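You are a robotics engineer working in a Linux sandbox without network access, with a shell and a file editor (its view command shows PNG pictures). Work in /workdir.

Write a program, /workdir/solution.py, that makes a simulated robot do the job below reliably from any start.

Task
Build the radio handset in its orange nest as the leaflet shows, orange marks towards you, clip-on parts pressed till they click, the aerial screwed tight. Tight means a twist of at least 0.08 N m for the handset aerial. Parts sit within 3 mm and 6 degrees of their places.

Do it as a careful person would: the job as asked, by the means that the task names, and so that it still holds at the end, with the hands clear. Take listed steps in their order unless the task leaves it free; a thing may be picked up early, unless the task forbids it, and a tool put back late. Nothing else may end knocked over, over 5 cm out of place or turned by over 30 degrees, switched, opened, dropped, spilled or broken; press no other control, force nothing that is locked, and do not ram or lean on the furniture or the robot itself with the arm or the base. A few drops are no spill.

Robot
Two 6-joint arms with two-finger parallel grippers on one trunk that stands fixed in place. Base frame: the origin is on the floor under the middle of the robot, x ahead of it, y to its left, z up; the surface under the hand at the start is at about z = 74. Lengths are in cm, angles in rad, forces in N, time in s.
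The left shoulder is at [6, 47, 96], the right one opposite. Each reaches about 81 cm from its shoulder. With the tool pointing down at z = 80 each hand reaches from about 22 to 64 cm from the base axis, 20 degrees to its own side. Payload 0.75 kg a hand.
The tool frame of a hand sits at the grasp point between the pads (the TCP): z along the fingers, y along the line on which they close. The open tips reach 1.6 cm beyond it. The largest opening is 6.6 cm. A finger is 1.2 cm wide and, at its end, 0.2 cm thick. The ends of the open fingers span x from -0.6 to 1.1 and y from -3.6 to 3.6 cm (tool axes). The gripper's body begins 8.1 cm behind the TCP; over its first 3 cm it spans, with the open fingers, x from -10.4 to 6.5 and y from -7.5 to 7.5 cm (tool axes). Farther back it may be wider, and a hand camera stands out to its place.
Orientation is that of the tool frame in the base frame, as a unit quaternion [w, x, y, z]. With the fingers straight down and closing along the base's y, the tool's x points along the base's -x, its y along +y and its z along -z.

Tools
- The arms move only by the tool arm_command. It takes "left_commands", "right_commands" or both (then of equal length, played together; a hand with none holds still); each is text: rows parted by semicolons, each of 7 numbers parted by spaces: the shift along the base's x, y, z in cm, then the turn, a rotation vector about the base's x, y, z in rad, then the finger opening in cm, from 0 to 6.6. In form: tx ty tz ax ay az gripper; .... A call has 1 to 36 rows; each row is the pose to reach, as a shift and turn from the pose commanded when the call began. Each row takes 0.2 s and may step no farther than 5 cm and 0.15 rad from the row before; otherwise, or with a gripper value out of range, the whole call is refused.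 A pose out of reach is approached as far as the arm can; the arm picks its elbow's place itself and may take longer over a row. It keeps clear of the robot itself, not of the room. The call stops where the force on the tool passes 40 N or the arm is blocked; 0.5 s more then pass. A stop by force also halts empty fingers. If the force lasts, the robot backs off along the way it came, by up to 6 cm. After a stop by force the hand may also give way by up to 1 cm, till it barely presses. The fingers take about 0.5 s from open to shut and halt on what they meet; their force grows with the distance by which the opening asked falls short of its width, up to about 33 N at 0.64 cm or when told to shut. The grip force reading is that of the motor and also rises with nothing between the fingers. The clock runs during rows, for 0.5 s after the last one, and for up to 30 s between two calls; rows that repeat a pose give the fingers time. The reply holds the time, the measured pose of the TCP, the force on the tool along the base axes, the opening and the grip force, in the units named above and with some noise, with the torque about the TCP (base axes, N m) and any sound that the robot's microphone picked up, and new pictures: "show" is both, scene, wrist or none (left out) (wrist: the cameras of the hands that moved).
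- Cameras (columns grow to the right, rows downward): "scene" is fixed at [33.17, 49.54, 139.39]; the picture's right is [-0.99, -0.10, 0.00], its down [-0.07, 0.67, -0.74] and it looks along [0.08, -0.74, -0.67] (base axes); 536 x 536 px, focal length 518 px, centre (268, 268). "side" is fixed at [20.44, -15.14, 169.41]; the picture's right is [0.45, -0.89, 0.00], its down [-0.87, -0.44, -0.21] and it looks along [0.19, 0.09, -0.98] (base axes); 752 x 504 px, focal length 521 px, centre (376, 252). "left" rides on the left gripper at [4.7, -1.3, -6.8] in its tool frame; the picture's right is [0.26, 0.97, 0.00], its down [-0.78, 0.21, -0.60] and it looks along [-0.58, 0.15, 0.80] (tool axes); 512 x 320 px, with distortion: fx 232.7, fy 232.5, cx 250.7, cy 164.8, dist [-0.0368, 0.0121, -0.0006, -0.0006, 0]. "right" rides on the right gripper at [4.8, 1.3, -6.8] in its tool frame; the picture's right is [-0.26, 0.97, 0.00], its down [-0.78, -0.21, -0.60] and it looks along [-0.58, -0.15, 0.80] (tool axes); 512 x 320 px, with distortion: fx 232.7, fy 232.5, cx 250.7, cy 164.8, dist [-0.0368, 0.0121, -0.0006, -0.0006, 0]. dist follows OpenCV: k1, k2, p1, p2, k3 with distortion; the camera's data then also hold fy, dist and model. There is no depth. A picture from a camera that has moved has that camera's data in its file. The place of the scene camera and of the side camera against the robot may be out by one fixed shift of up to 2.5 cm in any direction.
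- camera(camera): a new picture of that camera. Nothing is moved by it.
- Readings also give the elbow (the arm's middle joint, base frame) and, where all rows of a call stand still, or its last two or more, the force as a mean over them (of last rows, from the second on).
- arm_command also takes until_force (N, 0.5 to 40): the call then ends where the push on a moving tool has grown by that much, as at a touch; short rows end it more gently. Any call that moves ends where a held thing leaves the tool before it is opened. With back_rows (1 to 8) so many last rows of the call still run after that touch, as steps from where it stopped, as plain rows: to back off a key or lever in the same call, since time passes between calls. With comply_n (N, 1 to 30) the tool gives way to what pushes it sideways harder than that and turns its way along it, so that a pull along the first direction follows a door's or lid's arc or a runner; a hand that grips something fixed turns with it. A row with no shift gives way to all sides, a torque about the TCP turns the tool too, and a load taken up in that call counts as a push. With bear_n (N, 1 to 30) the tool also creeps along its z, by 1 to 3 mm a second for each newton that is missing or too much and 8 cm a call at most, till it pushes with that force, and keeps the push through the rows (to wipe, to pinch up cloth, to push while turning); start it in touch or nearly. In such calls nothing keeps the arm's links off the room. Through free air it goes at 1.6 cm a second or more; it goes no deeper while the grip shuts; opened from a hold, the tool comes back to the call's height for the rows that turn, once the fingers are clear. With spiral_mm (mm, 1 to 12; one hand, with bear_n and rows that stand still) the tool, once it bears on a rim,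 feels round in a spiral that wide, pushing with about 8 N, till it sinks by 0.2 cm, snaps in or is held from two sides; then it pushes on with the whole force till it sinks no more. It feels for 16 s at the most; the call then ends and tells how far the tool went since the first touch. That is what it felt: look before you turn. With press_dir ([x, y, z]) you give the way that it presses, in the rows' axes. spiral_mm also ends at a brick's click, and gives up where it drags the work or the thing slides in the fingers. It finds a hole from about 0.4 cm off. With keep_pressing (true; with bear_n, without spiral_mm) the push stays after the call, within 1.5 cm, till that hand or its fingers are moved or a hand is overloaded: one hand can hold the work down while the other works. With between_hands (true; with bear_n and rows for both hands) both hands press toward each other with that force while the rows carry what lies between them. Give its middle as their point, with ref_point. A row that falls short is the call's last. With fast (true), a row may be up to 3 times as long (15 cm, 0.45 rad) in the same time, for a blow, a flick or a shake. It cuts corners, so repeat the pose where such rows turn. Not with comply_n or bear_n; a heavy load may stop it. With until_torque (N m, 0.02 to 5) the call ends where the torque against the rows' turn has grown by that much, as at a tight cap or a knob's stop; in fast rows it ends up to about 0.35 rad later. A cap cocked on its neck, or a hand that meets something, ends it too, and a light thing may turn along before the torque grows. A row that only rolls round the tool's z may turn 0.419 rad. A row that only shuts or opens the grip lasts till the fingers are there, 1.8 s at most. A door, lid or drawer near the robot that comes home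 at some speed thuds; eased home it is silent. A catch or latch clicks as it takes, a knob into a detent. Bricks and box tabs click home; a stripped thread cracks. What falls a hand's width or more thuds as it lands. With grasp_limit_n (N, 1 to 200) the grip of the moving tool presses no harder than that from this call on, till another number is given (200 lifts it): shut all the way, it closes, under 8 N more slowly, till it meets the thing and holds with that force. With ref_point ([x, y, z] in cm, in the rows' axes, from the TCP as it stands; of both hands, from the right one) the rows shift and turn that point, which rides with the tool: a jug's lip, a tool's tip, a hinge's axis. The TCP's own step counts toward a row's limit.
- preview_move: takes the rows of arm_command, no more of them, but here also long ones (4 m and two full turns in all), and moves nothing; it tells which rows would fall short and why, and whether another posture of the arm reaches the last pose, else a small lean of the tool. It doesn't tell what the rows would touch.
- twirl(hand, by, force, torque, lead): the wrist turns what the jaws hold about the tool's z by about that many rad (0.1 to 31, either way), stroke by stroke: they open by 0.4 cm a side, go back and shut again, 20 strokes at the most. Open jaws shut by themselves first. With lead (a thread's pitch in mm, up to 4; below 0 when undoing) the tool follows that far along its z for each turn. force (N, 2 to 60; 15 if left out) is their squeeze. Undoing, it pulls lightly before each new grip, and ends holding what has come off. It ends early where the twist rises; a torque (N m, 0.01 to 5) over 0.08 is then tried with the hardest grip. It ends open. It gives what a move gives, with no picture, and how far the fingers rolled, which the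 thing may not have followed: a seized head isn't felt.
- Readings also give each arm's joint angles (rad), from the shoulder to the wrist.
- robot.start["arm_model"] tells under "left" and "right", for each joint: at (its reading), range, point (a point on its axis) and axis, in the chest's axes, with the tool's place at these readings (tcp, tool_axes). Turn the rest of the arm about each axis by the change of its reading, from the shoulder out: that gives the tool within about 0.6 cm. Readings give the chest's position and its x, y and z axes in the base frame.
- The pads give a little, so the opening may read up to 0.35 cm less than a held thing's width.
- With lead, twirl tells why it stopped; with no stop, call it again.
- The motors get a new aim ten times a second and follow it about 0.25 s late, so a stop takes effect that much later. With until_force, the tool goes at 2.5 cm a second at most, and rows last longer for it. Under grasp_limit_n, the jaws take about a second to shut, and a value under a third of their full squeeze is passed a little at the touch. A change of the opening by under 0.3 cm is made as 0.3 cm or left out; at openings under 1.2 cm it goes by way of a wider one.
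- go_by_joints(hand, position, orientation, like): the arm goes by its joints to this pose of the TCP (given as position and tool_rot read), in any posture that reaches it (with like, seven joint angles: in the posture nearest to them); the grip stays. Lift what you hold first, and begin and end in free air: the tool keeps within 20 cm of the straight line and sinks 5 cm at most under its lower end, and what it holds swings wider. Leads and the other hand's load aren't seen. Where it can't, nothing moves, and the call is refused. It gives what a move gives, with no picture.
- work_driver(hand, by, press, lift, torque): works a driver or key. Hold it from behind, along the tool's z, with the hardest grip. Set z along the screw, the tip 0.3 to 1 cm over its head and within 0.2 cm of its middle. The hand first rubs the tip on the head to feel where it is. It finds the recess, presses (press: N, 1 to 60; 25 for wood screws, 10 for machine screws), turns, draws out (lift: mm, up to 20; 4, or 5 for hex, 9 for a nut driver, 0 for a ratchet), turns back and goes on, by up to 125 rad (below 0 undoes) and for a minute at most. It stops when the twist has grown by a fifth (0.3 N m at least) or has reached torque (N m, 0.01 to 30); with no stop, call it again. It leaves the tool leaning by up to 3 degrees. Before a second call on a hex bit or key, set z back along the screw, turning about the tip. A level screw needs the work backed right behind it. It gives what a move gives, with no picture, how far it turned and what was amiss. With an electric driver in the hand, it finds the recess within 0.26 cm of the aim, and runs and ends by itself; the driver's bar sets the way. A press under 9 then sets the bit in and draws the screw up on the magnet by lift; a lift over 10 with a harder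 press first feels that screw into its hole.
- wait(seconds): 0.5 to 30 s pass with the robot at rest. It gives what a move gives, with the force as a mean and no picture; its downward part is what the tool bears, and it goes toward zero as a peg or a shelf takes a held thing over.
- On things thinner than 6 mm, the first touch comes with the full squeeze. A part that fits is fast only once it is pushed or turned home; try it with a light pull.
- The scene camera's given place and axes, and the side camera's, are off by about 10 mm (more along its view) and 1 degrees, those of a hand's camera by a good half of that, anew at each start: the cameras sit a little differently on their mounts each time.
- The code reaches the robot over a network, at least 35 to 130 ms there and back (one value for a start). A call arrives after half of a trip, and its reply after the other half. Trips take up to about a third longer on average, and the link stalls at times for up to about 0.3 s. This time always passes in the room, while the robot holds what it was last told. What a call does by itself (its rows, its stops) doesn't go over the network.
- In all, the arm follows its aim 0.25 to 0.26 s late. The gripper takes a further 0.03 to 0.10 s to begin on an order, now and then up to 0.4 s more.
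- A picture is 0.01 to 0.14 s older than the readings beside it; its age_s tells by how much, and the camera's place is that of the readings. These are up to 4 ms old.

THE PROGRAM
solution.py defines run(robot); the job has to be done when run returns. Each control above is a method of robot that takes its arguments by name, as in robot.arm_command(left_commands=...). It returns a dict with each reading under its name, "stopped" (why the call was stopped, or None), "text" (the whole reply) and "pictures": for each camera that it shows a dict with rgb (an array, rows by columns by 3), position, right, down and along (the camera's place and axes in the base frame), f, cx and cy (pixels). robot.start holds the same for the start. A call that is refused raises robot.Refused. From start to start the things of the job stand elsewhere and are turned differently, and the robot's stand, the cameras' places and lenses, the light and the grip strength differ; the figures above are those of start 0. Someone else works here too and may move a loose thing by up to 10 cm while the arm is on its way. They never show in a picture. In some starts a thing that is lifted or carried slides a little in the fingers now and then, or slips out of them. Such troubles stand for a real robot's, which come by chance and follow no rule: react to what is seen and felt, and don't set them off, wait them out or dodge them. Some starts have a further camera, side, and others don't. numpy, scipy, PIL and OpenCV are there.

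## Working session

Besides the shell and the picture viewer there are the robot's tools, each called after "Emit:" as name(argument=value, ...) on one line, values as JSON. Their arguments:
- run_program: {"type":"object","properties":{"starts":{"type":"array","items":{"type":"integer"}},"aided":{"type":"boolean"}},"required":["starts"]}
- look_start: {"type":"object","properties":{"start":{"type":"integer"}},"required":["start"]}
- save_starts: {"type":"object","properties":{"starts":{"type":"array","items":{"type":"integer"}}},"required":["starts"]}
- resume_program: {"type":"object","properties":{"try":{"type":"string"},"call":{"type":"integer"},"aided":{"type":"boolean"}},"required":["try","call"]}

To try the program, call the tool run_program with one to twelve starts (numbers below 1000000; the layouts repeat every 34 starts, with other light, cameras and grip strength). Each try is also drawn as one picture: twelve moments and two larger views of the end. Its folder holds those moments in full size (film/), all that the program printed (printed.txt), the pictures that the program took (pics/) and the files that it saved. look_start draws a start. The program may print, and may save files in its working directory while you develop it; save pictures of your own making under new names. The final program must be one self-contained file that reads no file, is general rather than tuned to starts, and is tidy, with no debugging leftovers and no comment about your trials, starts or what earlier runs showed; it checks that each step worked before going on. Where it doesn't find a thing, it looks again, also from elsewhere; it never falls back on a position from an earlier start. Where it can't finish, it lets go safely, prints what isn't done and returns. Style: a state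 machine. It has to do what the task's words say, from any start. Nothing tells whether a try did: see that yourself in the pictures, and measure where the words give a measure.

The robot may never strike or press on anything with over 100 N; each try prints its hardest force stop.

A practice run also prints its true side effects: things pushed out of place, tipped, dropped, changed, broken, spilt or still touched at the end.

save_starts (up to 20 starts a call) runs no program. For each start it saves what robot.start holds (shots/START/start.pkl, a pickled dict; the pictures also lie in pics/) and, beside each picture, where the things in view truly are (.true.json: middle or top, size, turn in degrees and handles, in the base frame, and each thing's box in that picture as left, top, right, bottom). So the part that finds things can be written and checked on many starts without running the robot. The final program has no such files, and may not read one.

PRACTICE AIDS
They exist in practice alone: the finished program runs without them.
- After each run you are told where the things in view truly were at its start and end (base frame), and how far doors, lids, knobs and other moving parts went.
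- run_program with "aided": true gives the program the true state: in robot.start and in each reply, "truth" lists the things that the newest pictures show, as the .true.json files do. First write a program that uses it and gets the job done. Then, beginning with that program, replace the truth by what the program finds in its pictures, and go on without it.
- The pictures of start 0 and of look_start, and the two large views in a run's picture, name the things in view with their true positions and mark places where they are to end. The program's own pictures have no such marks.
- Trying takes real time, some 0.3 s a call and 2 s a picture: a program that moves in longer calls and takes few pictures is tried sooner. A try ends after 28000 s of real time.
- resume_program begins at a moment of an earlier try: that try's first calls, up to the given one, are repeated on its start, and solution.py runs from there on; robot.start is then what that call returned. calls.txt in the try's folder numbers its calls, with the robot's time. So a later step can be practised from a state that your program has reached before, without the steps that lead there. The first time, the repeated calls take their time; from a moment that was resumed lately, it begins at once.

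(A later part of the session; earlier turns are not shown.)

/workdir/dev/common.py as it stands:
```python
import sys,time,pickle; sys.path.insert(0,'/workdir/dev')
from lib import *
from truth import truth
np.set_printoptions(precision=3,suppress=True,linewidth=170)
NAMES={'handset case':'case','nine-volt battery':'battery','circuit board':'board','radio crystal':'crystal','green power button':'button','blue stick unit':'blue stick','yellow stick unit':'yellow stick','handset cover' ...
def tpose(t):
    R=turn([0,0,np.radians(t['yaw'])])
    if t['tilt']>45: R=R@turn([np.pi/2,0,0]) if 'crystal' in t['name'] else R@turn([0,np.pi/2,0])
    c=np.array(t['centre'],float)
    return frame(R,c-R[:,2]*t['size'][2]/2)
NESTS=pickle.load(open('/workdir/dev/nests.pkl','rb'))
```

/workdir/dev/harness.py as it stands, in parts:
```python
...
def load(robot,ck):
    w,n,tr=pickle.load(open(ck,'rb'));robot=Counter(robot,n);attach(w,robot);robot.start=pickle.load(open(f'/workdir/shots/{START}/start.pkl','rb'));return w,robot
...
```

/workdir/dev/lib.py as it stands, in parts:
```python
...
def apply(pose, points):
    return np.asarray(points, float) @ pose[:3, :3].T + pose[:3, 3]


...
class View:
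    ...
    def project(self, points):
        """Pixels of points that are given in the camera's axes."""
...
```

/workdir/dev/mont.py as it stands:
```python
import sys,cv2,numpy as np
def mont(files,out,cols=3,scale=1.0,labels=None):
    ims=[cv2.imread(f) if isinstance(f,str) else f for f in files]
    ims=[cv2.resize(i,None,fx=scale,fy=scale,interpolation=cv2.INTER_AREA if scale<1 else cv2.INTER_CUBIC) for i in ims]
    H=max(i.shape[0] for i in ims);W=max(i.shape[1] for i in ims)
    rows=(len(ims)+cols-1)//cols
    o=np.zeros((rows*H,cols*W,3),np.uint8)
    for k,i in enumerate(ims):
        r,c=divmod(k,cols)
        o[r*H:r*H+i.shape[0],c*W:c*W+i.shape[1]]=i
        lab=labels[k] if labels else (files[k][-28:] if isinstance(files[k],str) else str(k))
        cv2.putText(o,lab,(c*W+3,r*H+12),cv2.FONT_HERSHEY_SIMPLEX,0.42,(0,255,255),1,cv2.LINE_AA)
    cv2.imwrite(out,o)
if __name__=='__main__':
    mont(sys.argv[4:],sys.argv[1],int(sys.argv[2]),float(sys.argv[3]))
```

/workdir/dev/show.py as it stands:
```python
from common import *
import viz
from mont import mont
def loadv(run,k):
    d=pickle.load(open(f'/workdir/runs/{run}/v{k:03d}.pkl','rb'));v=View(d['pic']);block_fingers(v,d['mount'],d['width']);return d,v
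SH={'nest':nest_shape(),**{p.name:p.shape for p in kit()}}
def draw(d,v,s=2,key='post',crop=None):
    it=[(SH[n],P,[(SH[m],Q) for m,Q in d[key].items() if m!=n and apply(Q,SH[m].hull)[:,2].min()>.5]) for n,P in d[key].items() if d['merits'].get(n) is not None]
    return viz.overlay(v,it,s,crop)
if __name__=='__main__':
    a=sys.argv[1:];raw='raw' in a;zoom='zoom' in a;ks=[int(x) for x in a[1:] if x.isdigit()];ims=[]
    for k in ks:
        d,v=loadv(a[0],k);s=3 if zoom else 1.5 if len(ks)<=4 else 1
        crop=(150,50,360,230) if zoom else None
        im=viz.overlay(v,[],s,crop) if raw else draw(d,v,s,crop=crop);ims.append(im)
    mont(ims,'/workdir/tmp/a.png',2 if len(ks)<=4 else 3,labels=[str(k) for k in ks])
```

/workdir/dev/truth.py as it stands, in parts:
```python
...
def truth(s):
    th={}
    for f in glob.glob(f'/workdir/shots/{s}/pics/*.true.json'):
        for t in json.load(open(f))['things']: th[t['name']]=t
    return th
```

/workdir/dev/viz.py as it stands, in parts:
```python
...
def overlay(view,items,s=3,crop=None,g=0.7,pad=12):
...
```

View /workdir/start0/pics/000_scene.png

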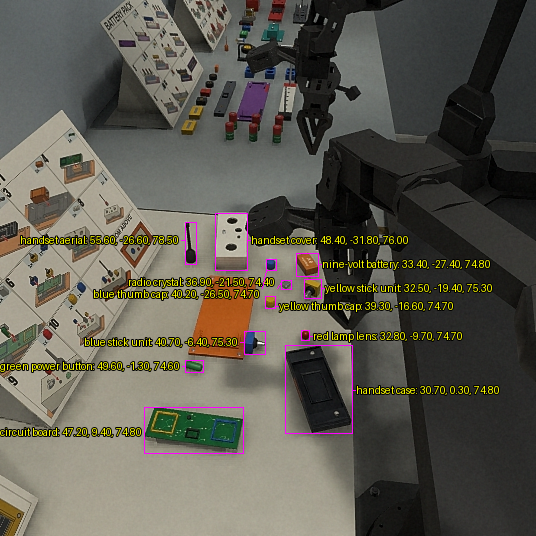

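```bash
cd /workdir; cat > dev/crop.py <<'E'
from show import *
# crop.py RUN body half k k k ... [over]
a=sys.argv[1:];name=a[1].replace('_',' ');half=int(a[2]);ims=[];ks=[int(x) for x in a[3:] if x.isdigit()]
for k in ks:
    d,v=loadv(a[0],k);P=d['post'][name];c=v.project(apply(P,SH[name].centre)).round().astype(int)
    crop=(max(0,c[0]-half),max(0,c[1]-half),c[0]+half,c[1]+half);s=190/half
    ims.append(viz.overlay(v,[],s,crop))
    if 'over' in a: ims.append(draw(d,v,s,crop=crop))
mont(ims,'/workdir/tmp/a.png',4,labels=[str(k) for k in ks for _ in range(1+('over' in a))])
E
cd dev; python3 crop.py 023_start33 crystal 32 16 17 18 19 20 21 22 24 26 27 28 29; cat viz.py | head -30
```

```text
import sys,pickle,json,glob; sys.path.insert(0,'/workdir/dev')
from lib import *
from mont import mont
np.set_printoptions(precision=3,suppress=True,linewidth=160)
def bgr(view,g=0.7): return (np.clip(view.rgb/1.15,0,1)**g*255).astype('u1')[...,::-1].copy()
def overlay(view,items,s=3,crop=None,g=0.7,pad=12):
    im=cv2.resize(bgr(view,g),None,fx=s,fy=s,interpolation=cv2.INTER_CUBIC)
    allp=[]
    for k,it in enumerate(items):
        shape,pose=it[:2];scr=it[2] if len(it)>2 else ()
        e=visible_edges(view,shape,pose,scr,most=1500)
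        if len(e.index)==0: continue
        off,cl=edge_offsets(view,e,1.5); allp.append(e.pixels)
        for p,o,c in zip(e.pixels,off,cl):
            col=(0,255,0) if c>.5 and abs(o)<.8 else (255,0,255)
            cv2.circle(im,tuple(int(x) for x in np.round(((p+.5)*s-.5)*16)),14 if s>=3 else 8,col,-1,cv2.LINE_AA,4)
    if crop is True and allp:
        P=np.vstack(allp);a=np.maximum(P.min(0)-pad,0);b=P.max(0)+pad;crop=(*a,*b)
    if crop not in (None,True):
        x0,y0,x1,y1=[int(c*s) for c in crop];im=im[y0:y1,x0:x1]
    return im
def loadpic(f):
    j=json.load(open(f[:-4]+'.json'));j['rgb']=cv2.imread(f)[...,::-1];return j
def ortho(view,pose,z,ext,S,g=0.7):
    u,v=np.meshgrid(np.arange(-ext[0],ext[0],1/S),np.arange(ext[1],-ext[1],-1/S))
    uv=view.project(apply(pose,np.stack([u,v,np.full_like(u,z)],-1))).astype('f4')
    im=cv2.remap(bgr(view,g),uv[...,0],uv[...,1],cv2.INTER_CUBIC)
    for x in range(-int(ext[0]),int(ext[0])+1):
        for y in range(-int(ext[1]),int(ext[1])+1):
            cv2.drawMarker(im,(int(round((x+ext[0])*S)),int(round((ext[1]-y)*S))),(255,255,0) if x and y else (0,0,255),cv2.MARKER_CROSS,5)
```

View /workdir/tmp/a.png

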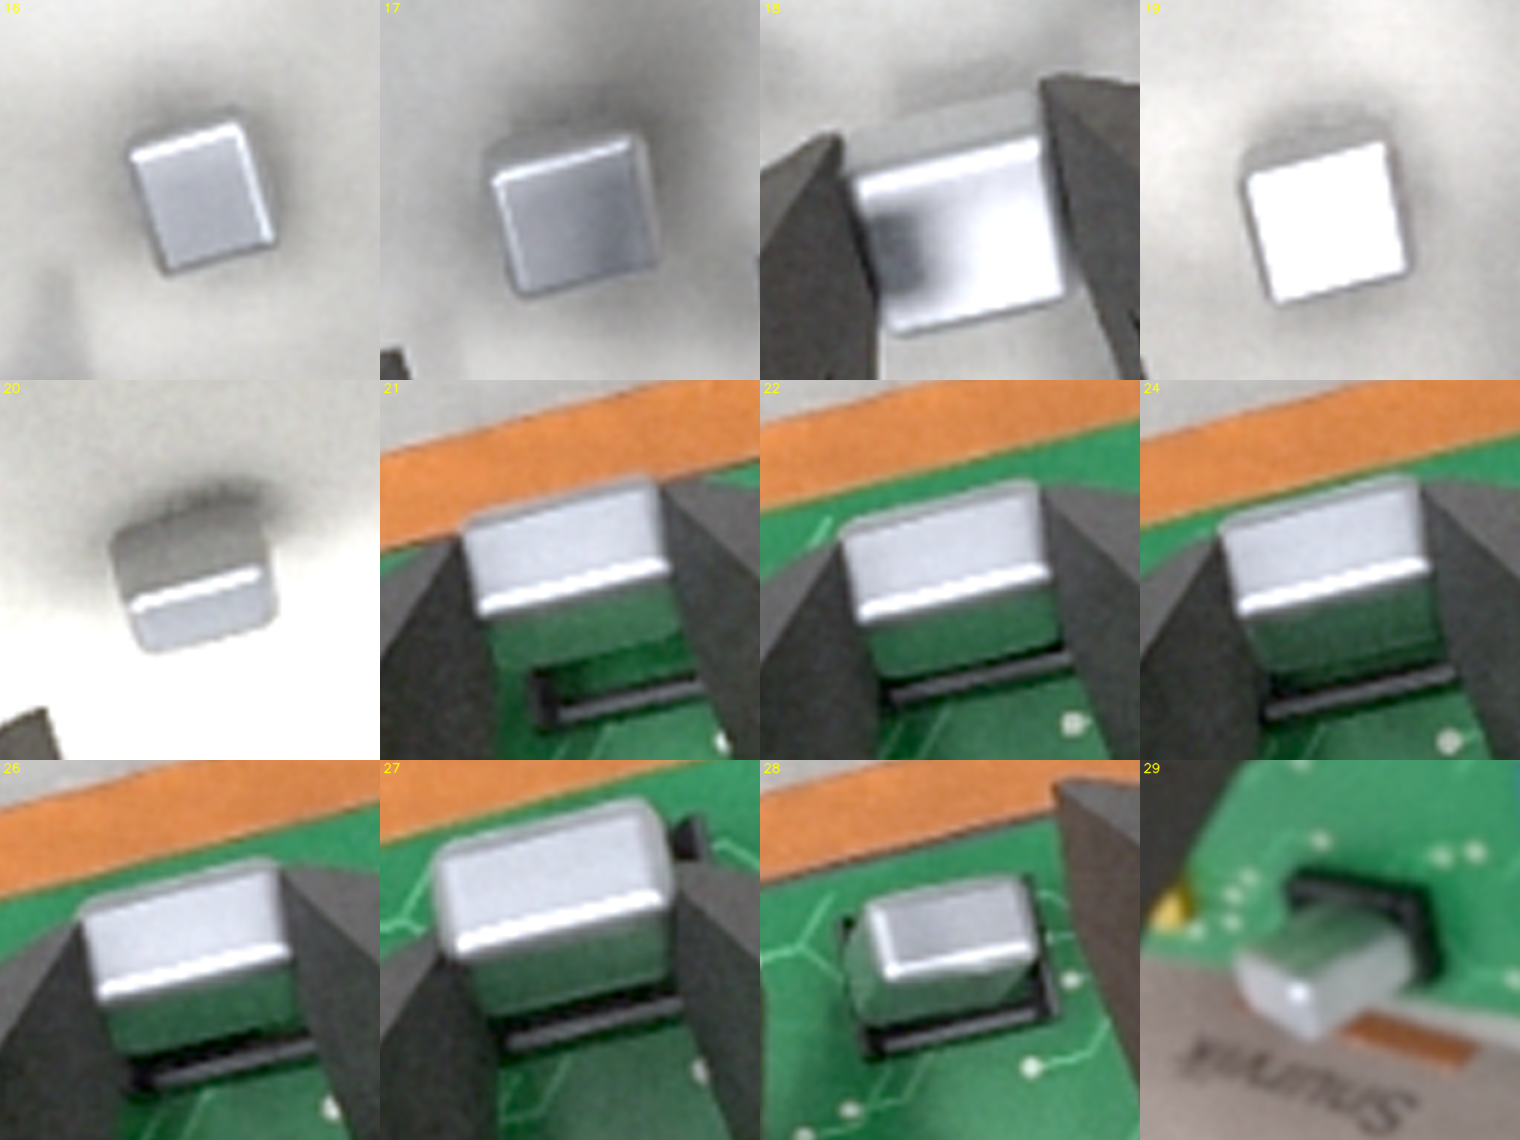

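```bash
cd /workdir; cat dev/leaf.py dev/ph.py; ls tmp | head -50; python3 - <<'E'
import json,glob
for s in (0,1,21,33):
    for f in sorted(glob.glob(f'shots/{s}/pics/*scene*.true.json')):
        d=json.load(open(f))
        d=d if isinstance(d,list) else d.get('things',d)
        for t in d:
            if 'crystal' in t['name']: print(s,t)
E
```

```text
import sys,glob,json,cv2,numpy as np
run=sys.argv[1]
c=np.array([69.1,-0.1,87.3]);n=np.array([-0.81,0,0.59]); up=np.array([0.59,0,0.81]); left=np.array([0,1.,0])
outs=[]
for f in sorted(glob.glob(run+'/pics/*.png')):
    if '000_' in f: continue
    j=json.load(open(f[:-4]+'.json'));im=cv2.imread(f)
    C=np.array(j['position']);R=np.array([j['right'],j['down'],j['along']])
    ray=R[2]-0.1*R[1];t=((c-C)@n)/(ray@n);m=C+t*ray
    S=36
    u,v=np.meshgrid(np.arange(-400,400)/S,np.arange(-330,330)/S)
    P=m-u[...,None]*left-v[...,None]*up
    Q=(P-C)@R.T
    x=Q[...,0]/Q[...,2];y=Q[...,1]/Q[...,2];r2=x*x+y*y;k=1+j['dist'][0]*r2+j['dist'][1]*r2*r2
    o=cv2.remap(im,(x*k*j['f']+j['cx']).astype('f4'),(y*k*j['f']+j['cy']).astype('f4'),cv2.INTER_CUBIC)
    o=np.clip(o*1.6,0,255).astype('u1')
    cv2.imwrite('tmp/leaf_%d.png'%len(outs),o);outs.append(o)
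print(len(outs))
from show import *
def photos(name=None):
    out=[]
    for s in (21,1):
        for l in pickle.load(open(f'/workdir/runs/016_start{s}/log.pkl','rb')):
            if name is None or l['name'] in name:
                v=View(l['pic']);block_fingers(v,l['mount'],l['width']);v.pose=l['cam'];l['v']=v;l['s']=s;l['P']=inverse(l['cam'])@l['world'][l['name']];out.append(l)
    return out
def cropof(l,sh=None,pad=14,P=None):
    px=l['v'].project(apply(l['P'] if P is None else P,(sh or SH[l['name']]).hull));c=(px.min(0)+px.max(0))/2;r=np.ptp(px,axis=0).max()/2+pad
    return c,r
def tile(l,items,S=480,pad=14,g=.6,P=None):
    c,r=cropof(l,pad=pad,P=P);s=S/2/r
    im=viz.overlay(l['v'],items,s,None,g);M=np.float32([[1,0,S/2-(c[0]+.5)*s],[0,1,S/2-(c[1]+.5)*s]])
    return cv2.warpAffine(im,M,(S,S))
def sheet(ims,cols=4,f='/workdir/tmp/a.png'):
    ims=ims+[0*ims[0]]*(-len(ims)%cols);cv2.imwrite(f,np.vstack([np.hstack(ims[k:k+cols]) for k in range(0,len(ims),cols)]))
if __name__=='__main__':
    L=photos(sys.argv[1].split(','));sheet([tile(l,[],int(sys.argv[2])) for l in L],int(sys.argv[3]))
a.png
b.png
c.png
c4_0.pkl
c4_0.txt
c4_1.pkl
c4_1.txt
leaf_0.png
leaf_1.png
leaf_2.png
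leaf_3.png
leaf_4.png
leaf_5.png
leaf_6.png
leaf_7.png
m.png
m2.png
m5b.txt
m_aerial.png
m_battery.png
m_bluecap.png
m_bluestick.png
m_board.png
m_button.png
m_case.png
m_cover.png
m_crystal.png
m_lens.png
m_nest.png
m_yellowcap.png
m_yellowstick.png
pa.txt
pb.txt
snap
0 {'name': 'radio crystal', 'centre': [36.9, -21.5, 74.4], 'size': [1.3, 0.8, 1.4], 'yaw': -35.0, 'tilt': 90, 'foot_top_z': [74.0, 74.8], 'box': [281, 280, 291, 289]}
1 {'name': 'radio crystal', 'centre': [38.5, -17.0, 74.4], 'size': [1.3, 0.8, 1.4], 'yaw': 138.0, 'tilt': 90, 'foot_top_z': [74.0, 74.8], 'box': [261, 357, 273, 370]}
21 {'name': 'radio crystal', 'centre': [48.6, 0.2, 74.4], 'size': [1.3, 0.8, 1.4], 'yaw': 150.0, 'tilt': 90, 'foot_top_z': [74.0, 74.8], 'box': [190, 301, 200, 309]}
33 {'name': 'radio crystal', 'centre': [51.1, -25.0, 74.4], 'size': [1.3, 0.8, 1.4], 'yaw': 136.0, 'tilt': 90, 'foot_top_z': [74.0, 74.8], 'box': [242, 248, 254, 259]}
```

```bash
cd /workdir; python3 - <<'E'
import cv2,numpy as np
ims=[cv2.resize(cv2.imread(f'tmp/leaf_{k}.png'),None,fx=.5,fy=.5,interpolation=cv2.INTER_AREA) for k in range(8)]
cv2.imwrite('tmp/b.png',np.vstack([np.hstack(ims[:4]),np.hstack(ims[4:])]))
E
cd dev; python3 ph.py crystal 300 5
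```

```text
(no output)
```

View /workdir/tmp/b.png

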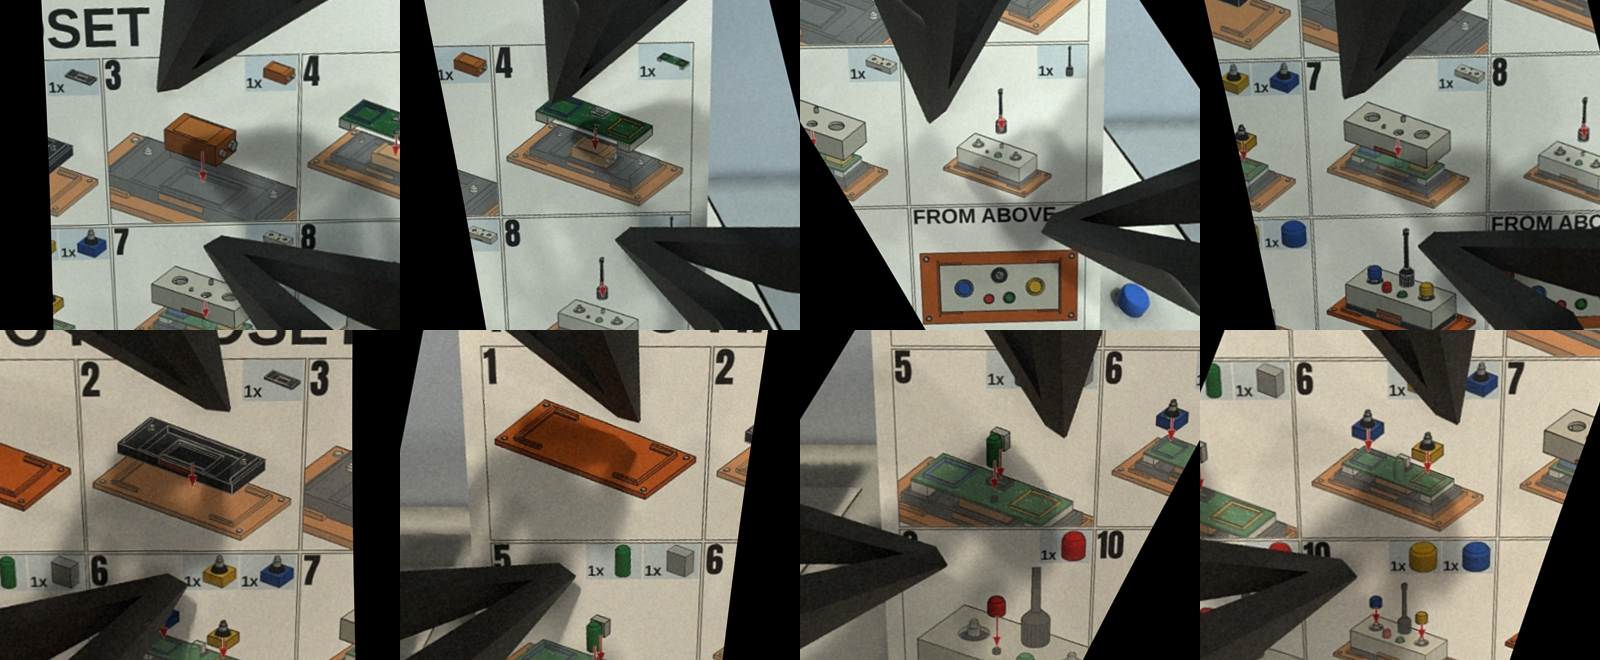

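View /workdir/tmp/a.png

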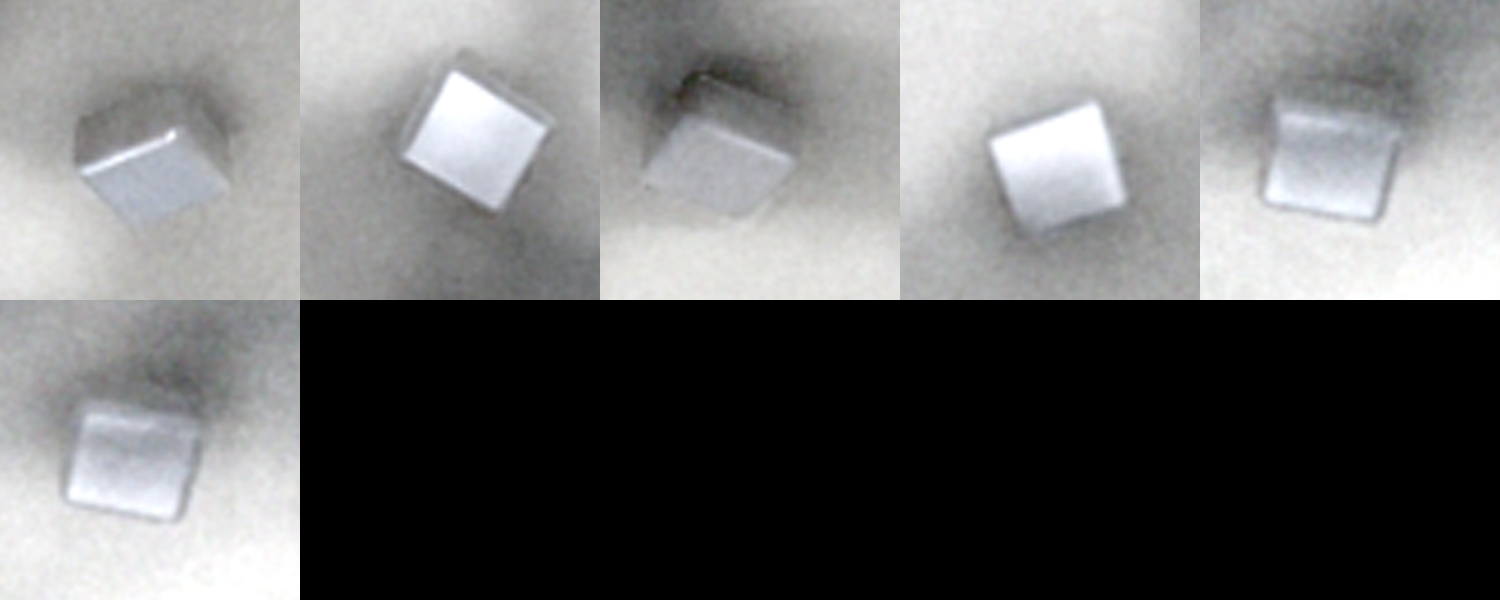

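```bash
cd /workdir; cat runs/023_start33/notes.txt | sed -n '/==== button/,$p' | grep -v '^   \[v' | cut -c1-150 | head -120; cd dev; python3 show.py 023_start33 31 35 48 49 50 51
```

```text
==== button t 284.1
inspect [(0.9, array([ 0.9 ,  0.43, -0.  ])), (0.9, array([ 0.91,  0.41, -0.  ])), (0.82, array([-0.9 , -0.44, -0.  ])), (0.81, array([-0.91, -0.41,  
plan [('left', -37, 52, 7.1, array([0. , 0. , 1.6]))]
   see nest:0.73 case:0.48 board:0.58 button:0.74 blue stick:0.64
   moved [-0.    0.01 -0.    0.05 -0.01 -0.05]
   miss [-0.07  0.13 -0.06]
   width 1.05 of 1.2 miss [ 0.08 -0.09  0.09]
CHECKPOINT button_held call 130 t 309.6
   vantage [0.  0.  1.5]
   see nest:0.55 case:0.51 board:0.73 cover:0.88 button:0.32 crystal:0.37
   in hand [0. 0. 0. 0. 0. 0.]
   peck [0. 0.] [ 0.08 -0.12  0.57] [ 0.11 -0.17  0.54] [ 0.1  1.9 10.2] []
   peck [0. 0.] [ 0.15 -0.18  0.59] [ 0.17 -0.2   0.53] [ 1.  -1.7 10.4] []
   see nest:0.89 case:0.45 board:0.69 cover:0.87 button:0.28 crystal:0.43
   in hand [0. 0. 0. 0. 0. 0.] [ 0.17 -0.22  0.54]
   peck [0. 0.] [ 0.09 -0.04  0.64] [ 0.06 -0.01  0.54] [-0.1 -1.3  8.5] []
   peck [-0.02  0.  ] [-0.   -0.01  0.56] [-0.06 -0.03  0.52] [ 0.9 -0.9  9.8] []
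   see nest:0.89 case:0.36 board:0.68 cover:0.88 button:0.29 crystal:0.36
   in hand [0. 0. 0. 0. 0. 0.] [-0.04 -0.04  0.52]
   peck [0.   0.02] [-0.01  0.06  0.52] [-0.01  0.05  0.49] [-0.9  3.3 10. ] []
   peck [ 0.   -0.03] [-0.18 -0.05  0.52] [-0.18 -0.08  0.49] [ 1.2 -3.7 10.2] []
   see nest:0.89 case:0.41 board:0.70 cover:0.88 button:0.17 crystal:0.35
   in hand [0. 0. 0. 0. 0. 0.] [-0.15 -0.07  0.5 ]
   peck [ 0.   -0.03] [ 0.04 -0.01  0.53] [ 0.05 -0.05  0.51] [-0.1  0.3  9.5] []
   peck [-0.02  0.  ] [0.07 0.1  0.52] [0.08 0.06 0.49] [ 1.8 -3.2  9.4] []
   see nest:0.88 case:0.45 board:0.70 cover:0.89 button:0.51 crystal:0.32
   in hand [-0.   -0.09  0.    0.01  0.02 -0.12] [ 0.34 -0.06  0.57]
   peck [-0.02  0.  ] [-0.13 -0.12  0.57] [-0.15 -0.11  0.55] [-0.6  1.5 10.1] []
   peck [-0.02  0.  ] [-0.07  0.09  0.47] [-0.13  0.08  0.18] [-0.3  3.3  8.6] ['snap']
   see nest:0.51 board:0.70 case:0.44 cover:0.88 button:0.27 crystal:0.34
   see nest:0.93 case:0.53 board:0.78 cover:0.89 button:0.46 crystal:0.37
   seated off [-0.   -0.02  0.    0.17 -0.03  0.15]
   truth ([40.4, -9.0, 78.3], 135.0, 0)
CHECKPOINT button call 160 t 357.6
==== blue stick t 357.6
inspect [(0.69, array([ 0.98, -0.19,  0.02])), (0.69, array([ 0.98, -0.19,  0.02])), (0.69, array([ 0.98, -0.18,  0.02])), (0.42, array([ 0.94, -0.35,
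plan [('left', -45, 45, 5.5, array([0.5, 0. , 0.9]))]
   see blue stick:0.77 lens:0.85
   moved [ 0.    0.    0.   -0.02 -0.02 -0.01]
   miss [ 0.06  0.07 -0.01]
   width 2.48 of 2.6 miss [-0.01  0.12  0.06]
CHECKPOINT bluestick_held call 165 t 372.6
   vantage [0.  0.  1.5]
   see nest:0.78 case:0.72 board:0.67 cover:0.74 blue stick:0.84 button:0.49 crystal:0.49
   in hand [ 0.    0.01 -0.    0.06 -0.    0.07]
   peck [0. 0.] [ 0.22 -0.04  0.49] [ 0.19 -0.04  0.38] [ 3.5 -4.   8.6] []
   peck [0. 0.] [-0.06 -0.11  0.23] [-0.03 -0.12  0.16] [-1.6  1.4 11.9] []
   see nest:0.82 case:0.65 board:0.53 cover:0.71 blue stick:0.78 button:0.29 crystal:0.49
   in hand [-0.    0.01 -0.    0.02 -0.01 -0.03] [-0.01 -0.06  0.08]
   peck [0. 0.] [ 0.11 -0.01  0.31] [0.07 0.08 0.1 ] [-0.8 -0.7  8.6] []
   press 16 [0.06 0.06 0.08] [ 0.4 -0.5 14.6] []
   press 21 [ 0.06  0.07 -0.03] [ 0.1 -0.1 19.6] ['snap']
   see nest:0.82 case:0.70 board:0.60 cover:0.71 blue stick:0.78 button:0.27 crystal:0.51
   see nest:0.68 case:0.61 board:0.64 cover:0.76 blue stick:0.65 button:0.60 blue cap:0.95 crystal:0.57
   seated off [ 0.   -0.01  0.    0.    0.01 -0.03]
   truth ([41.7, -3.7, 78.6], 90.0, 0)
CHECKPOINT bluestick call 181 t 401.3
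==== yellow stick t 401.3
inspect [(0.76, array([-0.44,  0.9 , -0.01])), (0.76, array([-0.45,  0.9 , -0.01])), (0.76, array([-0.44,  0.9 , -0.01])), (0.76, array([-0.45,  0.89,
plan [('right', -37, 52, 8.2, array([0.3, 0. , 0.8]))]
   see yellow stick:0.87
   moved [-0.    0.    0.    0.02  0.01 -0.  ]
   miss [-0.21 -0.07 -0.25]
   width 2.48 of 2.6 miss [0.1  0.03 0.04]
CHECKPOINT yellowstick_held call 188 t 425.9
   vantage [0.  0.  1.5]
   see nest:0.87 cover:0.92 case:0.58 board:0.75 yellow stick:0.84 button:0.75 crystal:0.34
   in hand [ 0.   -0.    0.01  0.01  0.01  0.12]
   peck [0. 0.] [-0.11 -0.05  0.17] [-0.15 -0.1   0.02] [1.  2.2 7.1] []
   press 16 [-0.1  -0.08 -0.1 ] [-3.7 -2.4 16.8] ['snap']
   see nest:0.89 case:0.67 cover:0.91 board:0.66 yellow stick:0.83 button:0.85 crystal:0.45
   see nest:0.78 cover:0.85 case:0.58 board:0.71 yellow stick:0.77 button:0.89 blue stick:0.62 crystal:0.39
   seated off [-0.    0.   -0.01 -0.   -0.03  0.03]
   truth ([41.7, -12.2, 78.7], -91.0, 0)
CHECKPOINT yellowstick call 197 t 441.6
==== cover t 441.6
plan [('right', 14, 14, 0.7, array([0., 0., 2.]))]
   see cover:0.92 nest:0.74 case:0.11 board:0.59 aerial:0.67 yellow stick:0.78 button:0.72 crystal:0.24
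   moved [ 0.    0.   -0.    0.01 -0.01  0.02]
   miss [ 0.01 -0.05  0.05]
   width 5.41 of 5.8 miss [0.1  0.06 0.06]
CHECKPOINT cover_held call 201 t 453.3
   vantage [-6.  -0.   2.4]
   see cover:0.32 nest:0.79 board:0.75 crystal:0.31 yellow cap:0.95
   in hand [0. 0. 0. 0. 0. 0.]
   peck [0. 0.] [0.07 2.03 3.82] [-0.06  2.04  3.78] [-0.7  0.3 10.3] []
   peck [0. 0.] [-0.01  2.    3.78] [-0.04  2.01  3.77] [1.6 1.5 9.4] []
   see cover:0.28
   in hand [0. 0. 0. 0. 0. 0.] [-0.02  2.    3.76]
   peck [0. 0.] [0.01 1.9  3.75] [0.   1.91 3.74] [ 4.1  4.3 10.4] []
   peck [0. 0.] [0.02 1.86 3.75] [0.01 1.86 3.75] [-1.2  0.9 10.3] []
   see cover:0.35
   in hand [0. 0. 0. 0. 0. 0.] [0.01 1.86 3.74]
   peck [0. 0.] [0.04 1.77 3.74] [0.01 1.77 3.74] [-0.4 -1.5  8.5] []
   peck [0. 0.] [0.03 1.62 3.74] [0.04 1.64 3.73] [2.1 2.4 9.8] []
   see cover:0.34
   in hand [0. 0. 0. 0. 0. 0.] [0.04 1.64 3.73]
   peck [0. 0.] [0.03 1.44 3.74] [0.03 1.44 3.73] [-0.4  0.  10.1] []
   peck [0. 0.] [-0.02  1.28  3.72] [-0.04  1.29  3.72] [4.1 3.9 8. ] []
   see cover:0.35
   in hand [0. 0. 0. 0. 0. 0.] [-0.04  1.28  3.72]
   peck [0. 0.] [-0.14  1.17  3.7 ] [-0.17  1.18  3.7 ] [1.  1.8 8.8] []
   peck [0. 0.] [-0.01  1.15  3.7 ] [0.02 1.16 3.7 ] [-4.  -4.5  9.7] []
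   see cover:0.35
   in hand [0. 0. 0. 0. 0. 0.] [0.03 1.16 3.7 ]
   press 16 [-0.82  0.9   3.71] [-3.1  2.1 11. ] []
   press 21 [-0.88  0.87  3.69] [-2.3  2.2 18.8] []
   press 26 [-0.96  0.84  3.64] [-5.9 -0.8 22.8] []
   press 31 [-0.98  0.81  3.59] [-0.3  5.5 28.8] []
   see cover:0.35
   see cover:0.14 nest:0.14
   seated off [-0.    0.    0.02 -0.81 -0.97  3.59]
   truth ([37.1, -7.5, 76.1], -87.0, 176)
CHECKPOINT cover call 236 t 502.1
```

View /workdir/tmp/a.png

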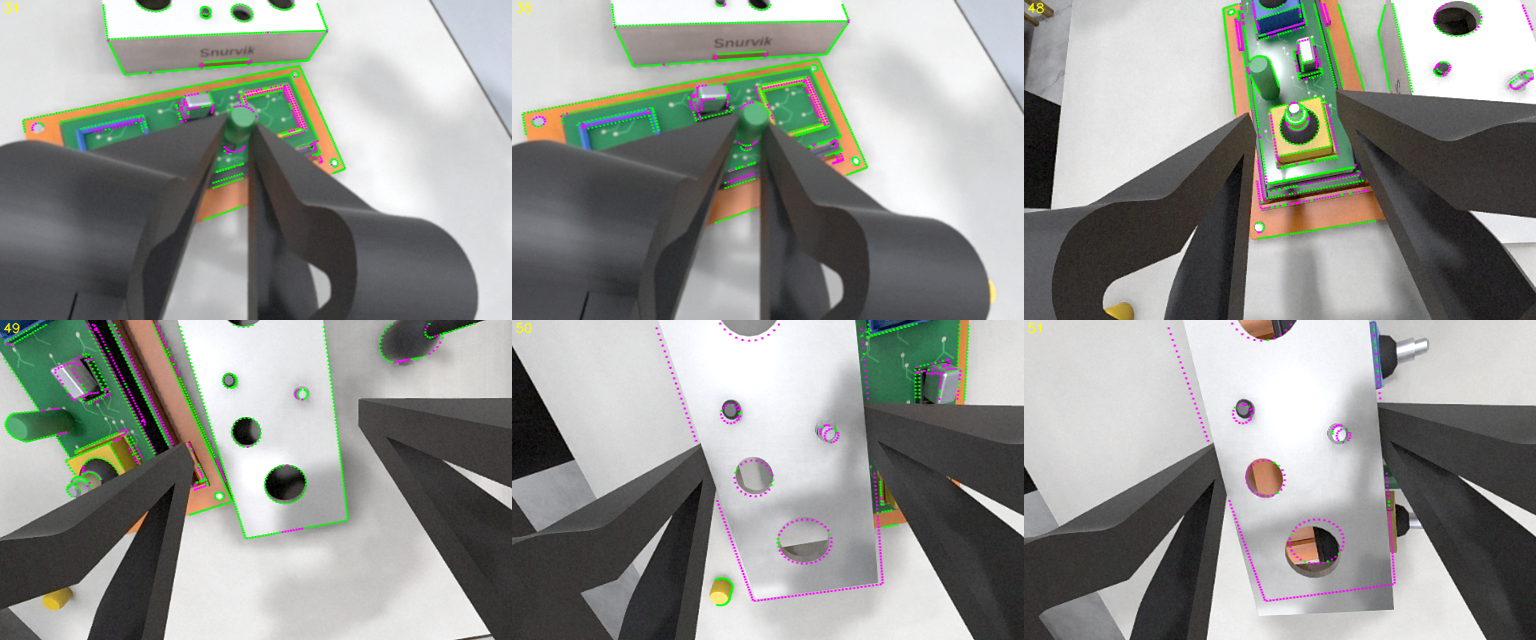

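```bash
cd /workdir/dev; cat truth.py; cat > q1.py <<'E'
from common import *
names={}
for s in range(34):
    T=truth(s);mine={n:t for n,t in T.items() if n in NAMES};oth={n:t for n,t in T.items() if n not in NAMES}
    best=[]
    for n,t in oth.items():
        c=np.array(t.get('centre') or t.get('top'));names.setdefault(n,[]).append(c)
        r=np.hypot(*t.get('size',[0,0])[:2])/2
        d,m=min((np.linalg.norm(c[:2]-u['centre'][:2]),m) for m,u in mine.items())
        best.append((round(d,1),n,t.get('size'),c.round().tolist(),NAMES[m]))
    best.sort();print(s,[b for b in best[:2] if b[0]<17])
print(len(names),[(n,len(v)) for n,v in names.items()])
E
python3 q1.py | cut -c1-1500; sed -n 1,12p ../runs/023_start33/printed.txt
```

```text
import json,glob,pickle,numpy as np
def truth(s):
    th={}
    for f in glob.glob(f'/workdir/shots/{s}/pics/*.true.json'):
        for t in json.load(open(f))['things']: th[t['name']]=t
    return th
0 []
1 [(np.float64(15.6), 'new white gear', [4.2, 4.2, 2.2], [40.0, 30.0, 75.0], 'board')]
2 [(np.float64(14.5), 'new white gear', [4.2, 4.2, 2.2], [45.0, 46.0, 75.0], 'board')]
3 [(np.float64(13.5), 'new white gear', [4.2, 4.2, 2.2], [45.0, 46.0, 75.0], 'button')]
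4 []
5 [(np.float64(9.9), 'new white gear', [4.2, 4.2, 2.2], [45.0, 40.0, 75.0], 'board')]
6 []
7 [(np.float64(11.2), 'new white gear', [4.2, 4.2, 2.2], [35.0, 36.0, 75.0], 'button')]
8 [(np.float64(16.8), 'new white gear', [4.2, 4.2, 2.2], [40.0, 46.0, 75.0], 'board')]
9 []
10 [(np.float64(13.3), 'new white gear', [4.2, 4.2, 2.2], [45.0, 36.0, 75.0], 'board')]
11 []
12 [(np.float64(13.7), 'new white gear', [4.2, 4.2, 2.2], [40.0, 30.0, 75.0], 'board')]
13 [(np.float64(15.7), 'new white gear', [4.2, 4.2, 2.2], [35.0, 30.0, 75.0], 'board')]
14 [(np.float64(15.4), 'new white gear', [4.2, 4.2, 2.2], [40.0, 40.0, 75.0], 'board')]
15 []
16 []
17 [(np.float64(11.6), 'new white gear', [4.2, 4.2, 2.2], [35.0, 30.0, 75.0], 'button')]
18 [(np.float64(9.6), 'new white gear', [4.2, 4.2, 2.2], [40.0, 36.0, 75.0], 'lens')]
19 []
20 []
21 [(np.float64(15.9), 'new white gear', [4.2, 4.2, 2.2], [35.0, 36.0, 75.0], 'board')]
22 []
23 [(np.float64(13.6), 'new white gear', [4.2, 4.2, 2.2], [45.0, 40.0, 75.0], 'case')]
24 [(np.float64(15.8), 'new white gear', [4.2, 4.2, 2.2], [40.0, 30.0, 75.0], 'case')]
25 [(np.float64(11.6), 'new white gear', [4.2, 4.2, 2.2], [35.0, 30.0, 75.0], 'button')]
26 [(np.float64(14.4), 'new white gear', [4.2, 4.2, 2.2], [40.0, 36.0, 75.0], 'case')]
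27 [(np.float64(16.5), 'new white gear', [4.2, 4.2, 2.2], [45.0, 40.0, 75.0], 'button')]
28 [(np.float64(14.9), 'handset leaflet', [42.0, 19.3, 26.5], [76.0, -7.0, 87.0], 'yellow cap'), (np.float64(15.8), 'new white gear', [4.2, 4.2, 2.2], [45.0, 30.0, 75.0], 'cover')]
29 [(np.float64(16.9), 'new white gear', [4.2, 4.2, 2.2], [40.0, 26.0, 75.0], 'board')]
30 [(np.float64(11.2), 'new white gear', [4.2, 4.2, 2.2], [40.0, 46.0, 75.0], 'button')]
31 [(np.float64(13.2), 'new white gear', [4.2, 4.2, 2.2], [40.0, 36.0, 75.0], 'button')]
32 []
33 []
7 [('new white gear', 32), ('green gear', 10), ('handset leaflet', 9), ('red thumb nut', 3), ('orange gear', 4), ('green cell', 3), ('clear bridge', 1)]
```

```bash
cd /workdir; python3 - <<'E'
import cv2,numpy as np
ims=[]
for s in (5,18,7,30,17,28):
    im=cv2.imread(f'shots/{s}/pics/000_scene.png');im=cv2.resize(im[150:],None,fx=1,fy=1);im=np.clip(im*1.25,0,255).astype('u1');cv2.putText(im,str(s),(5,20),0,.7,(0,255,255),2);ims.append(im)
cv2.imwrite('tmp/a.png',np.vstack([np.hstack(ims[:3]),np.hstack(ims[3:])]))
E
```

```text
(no output)
```

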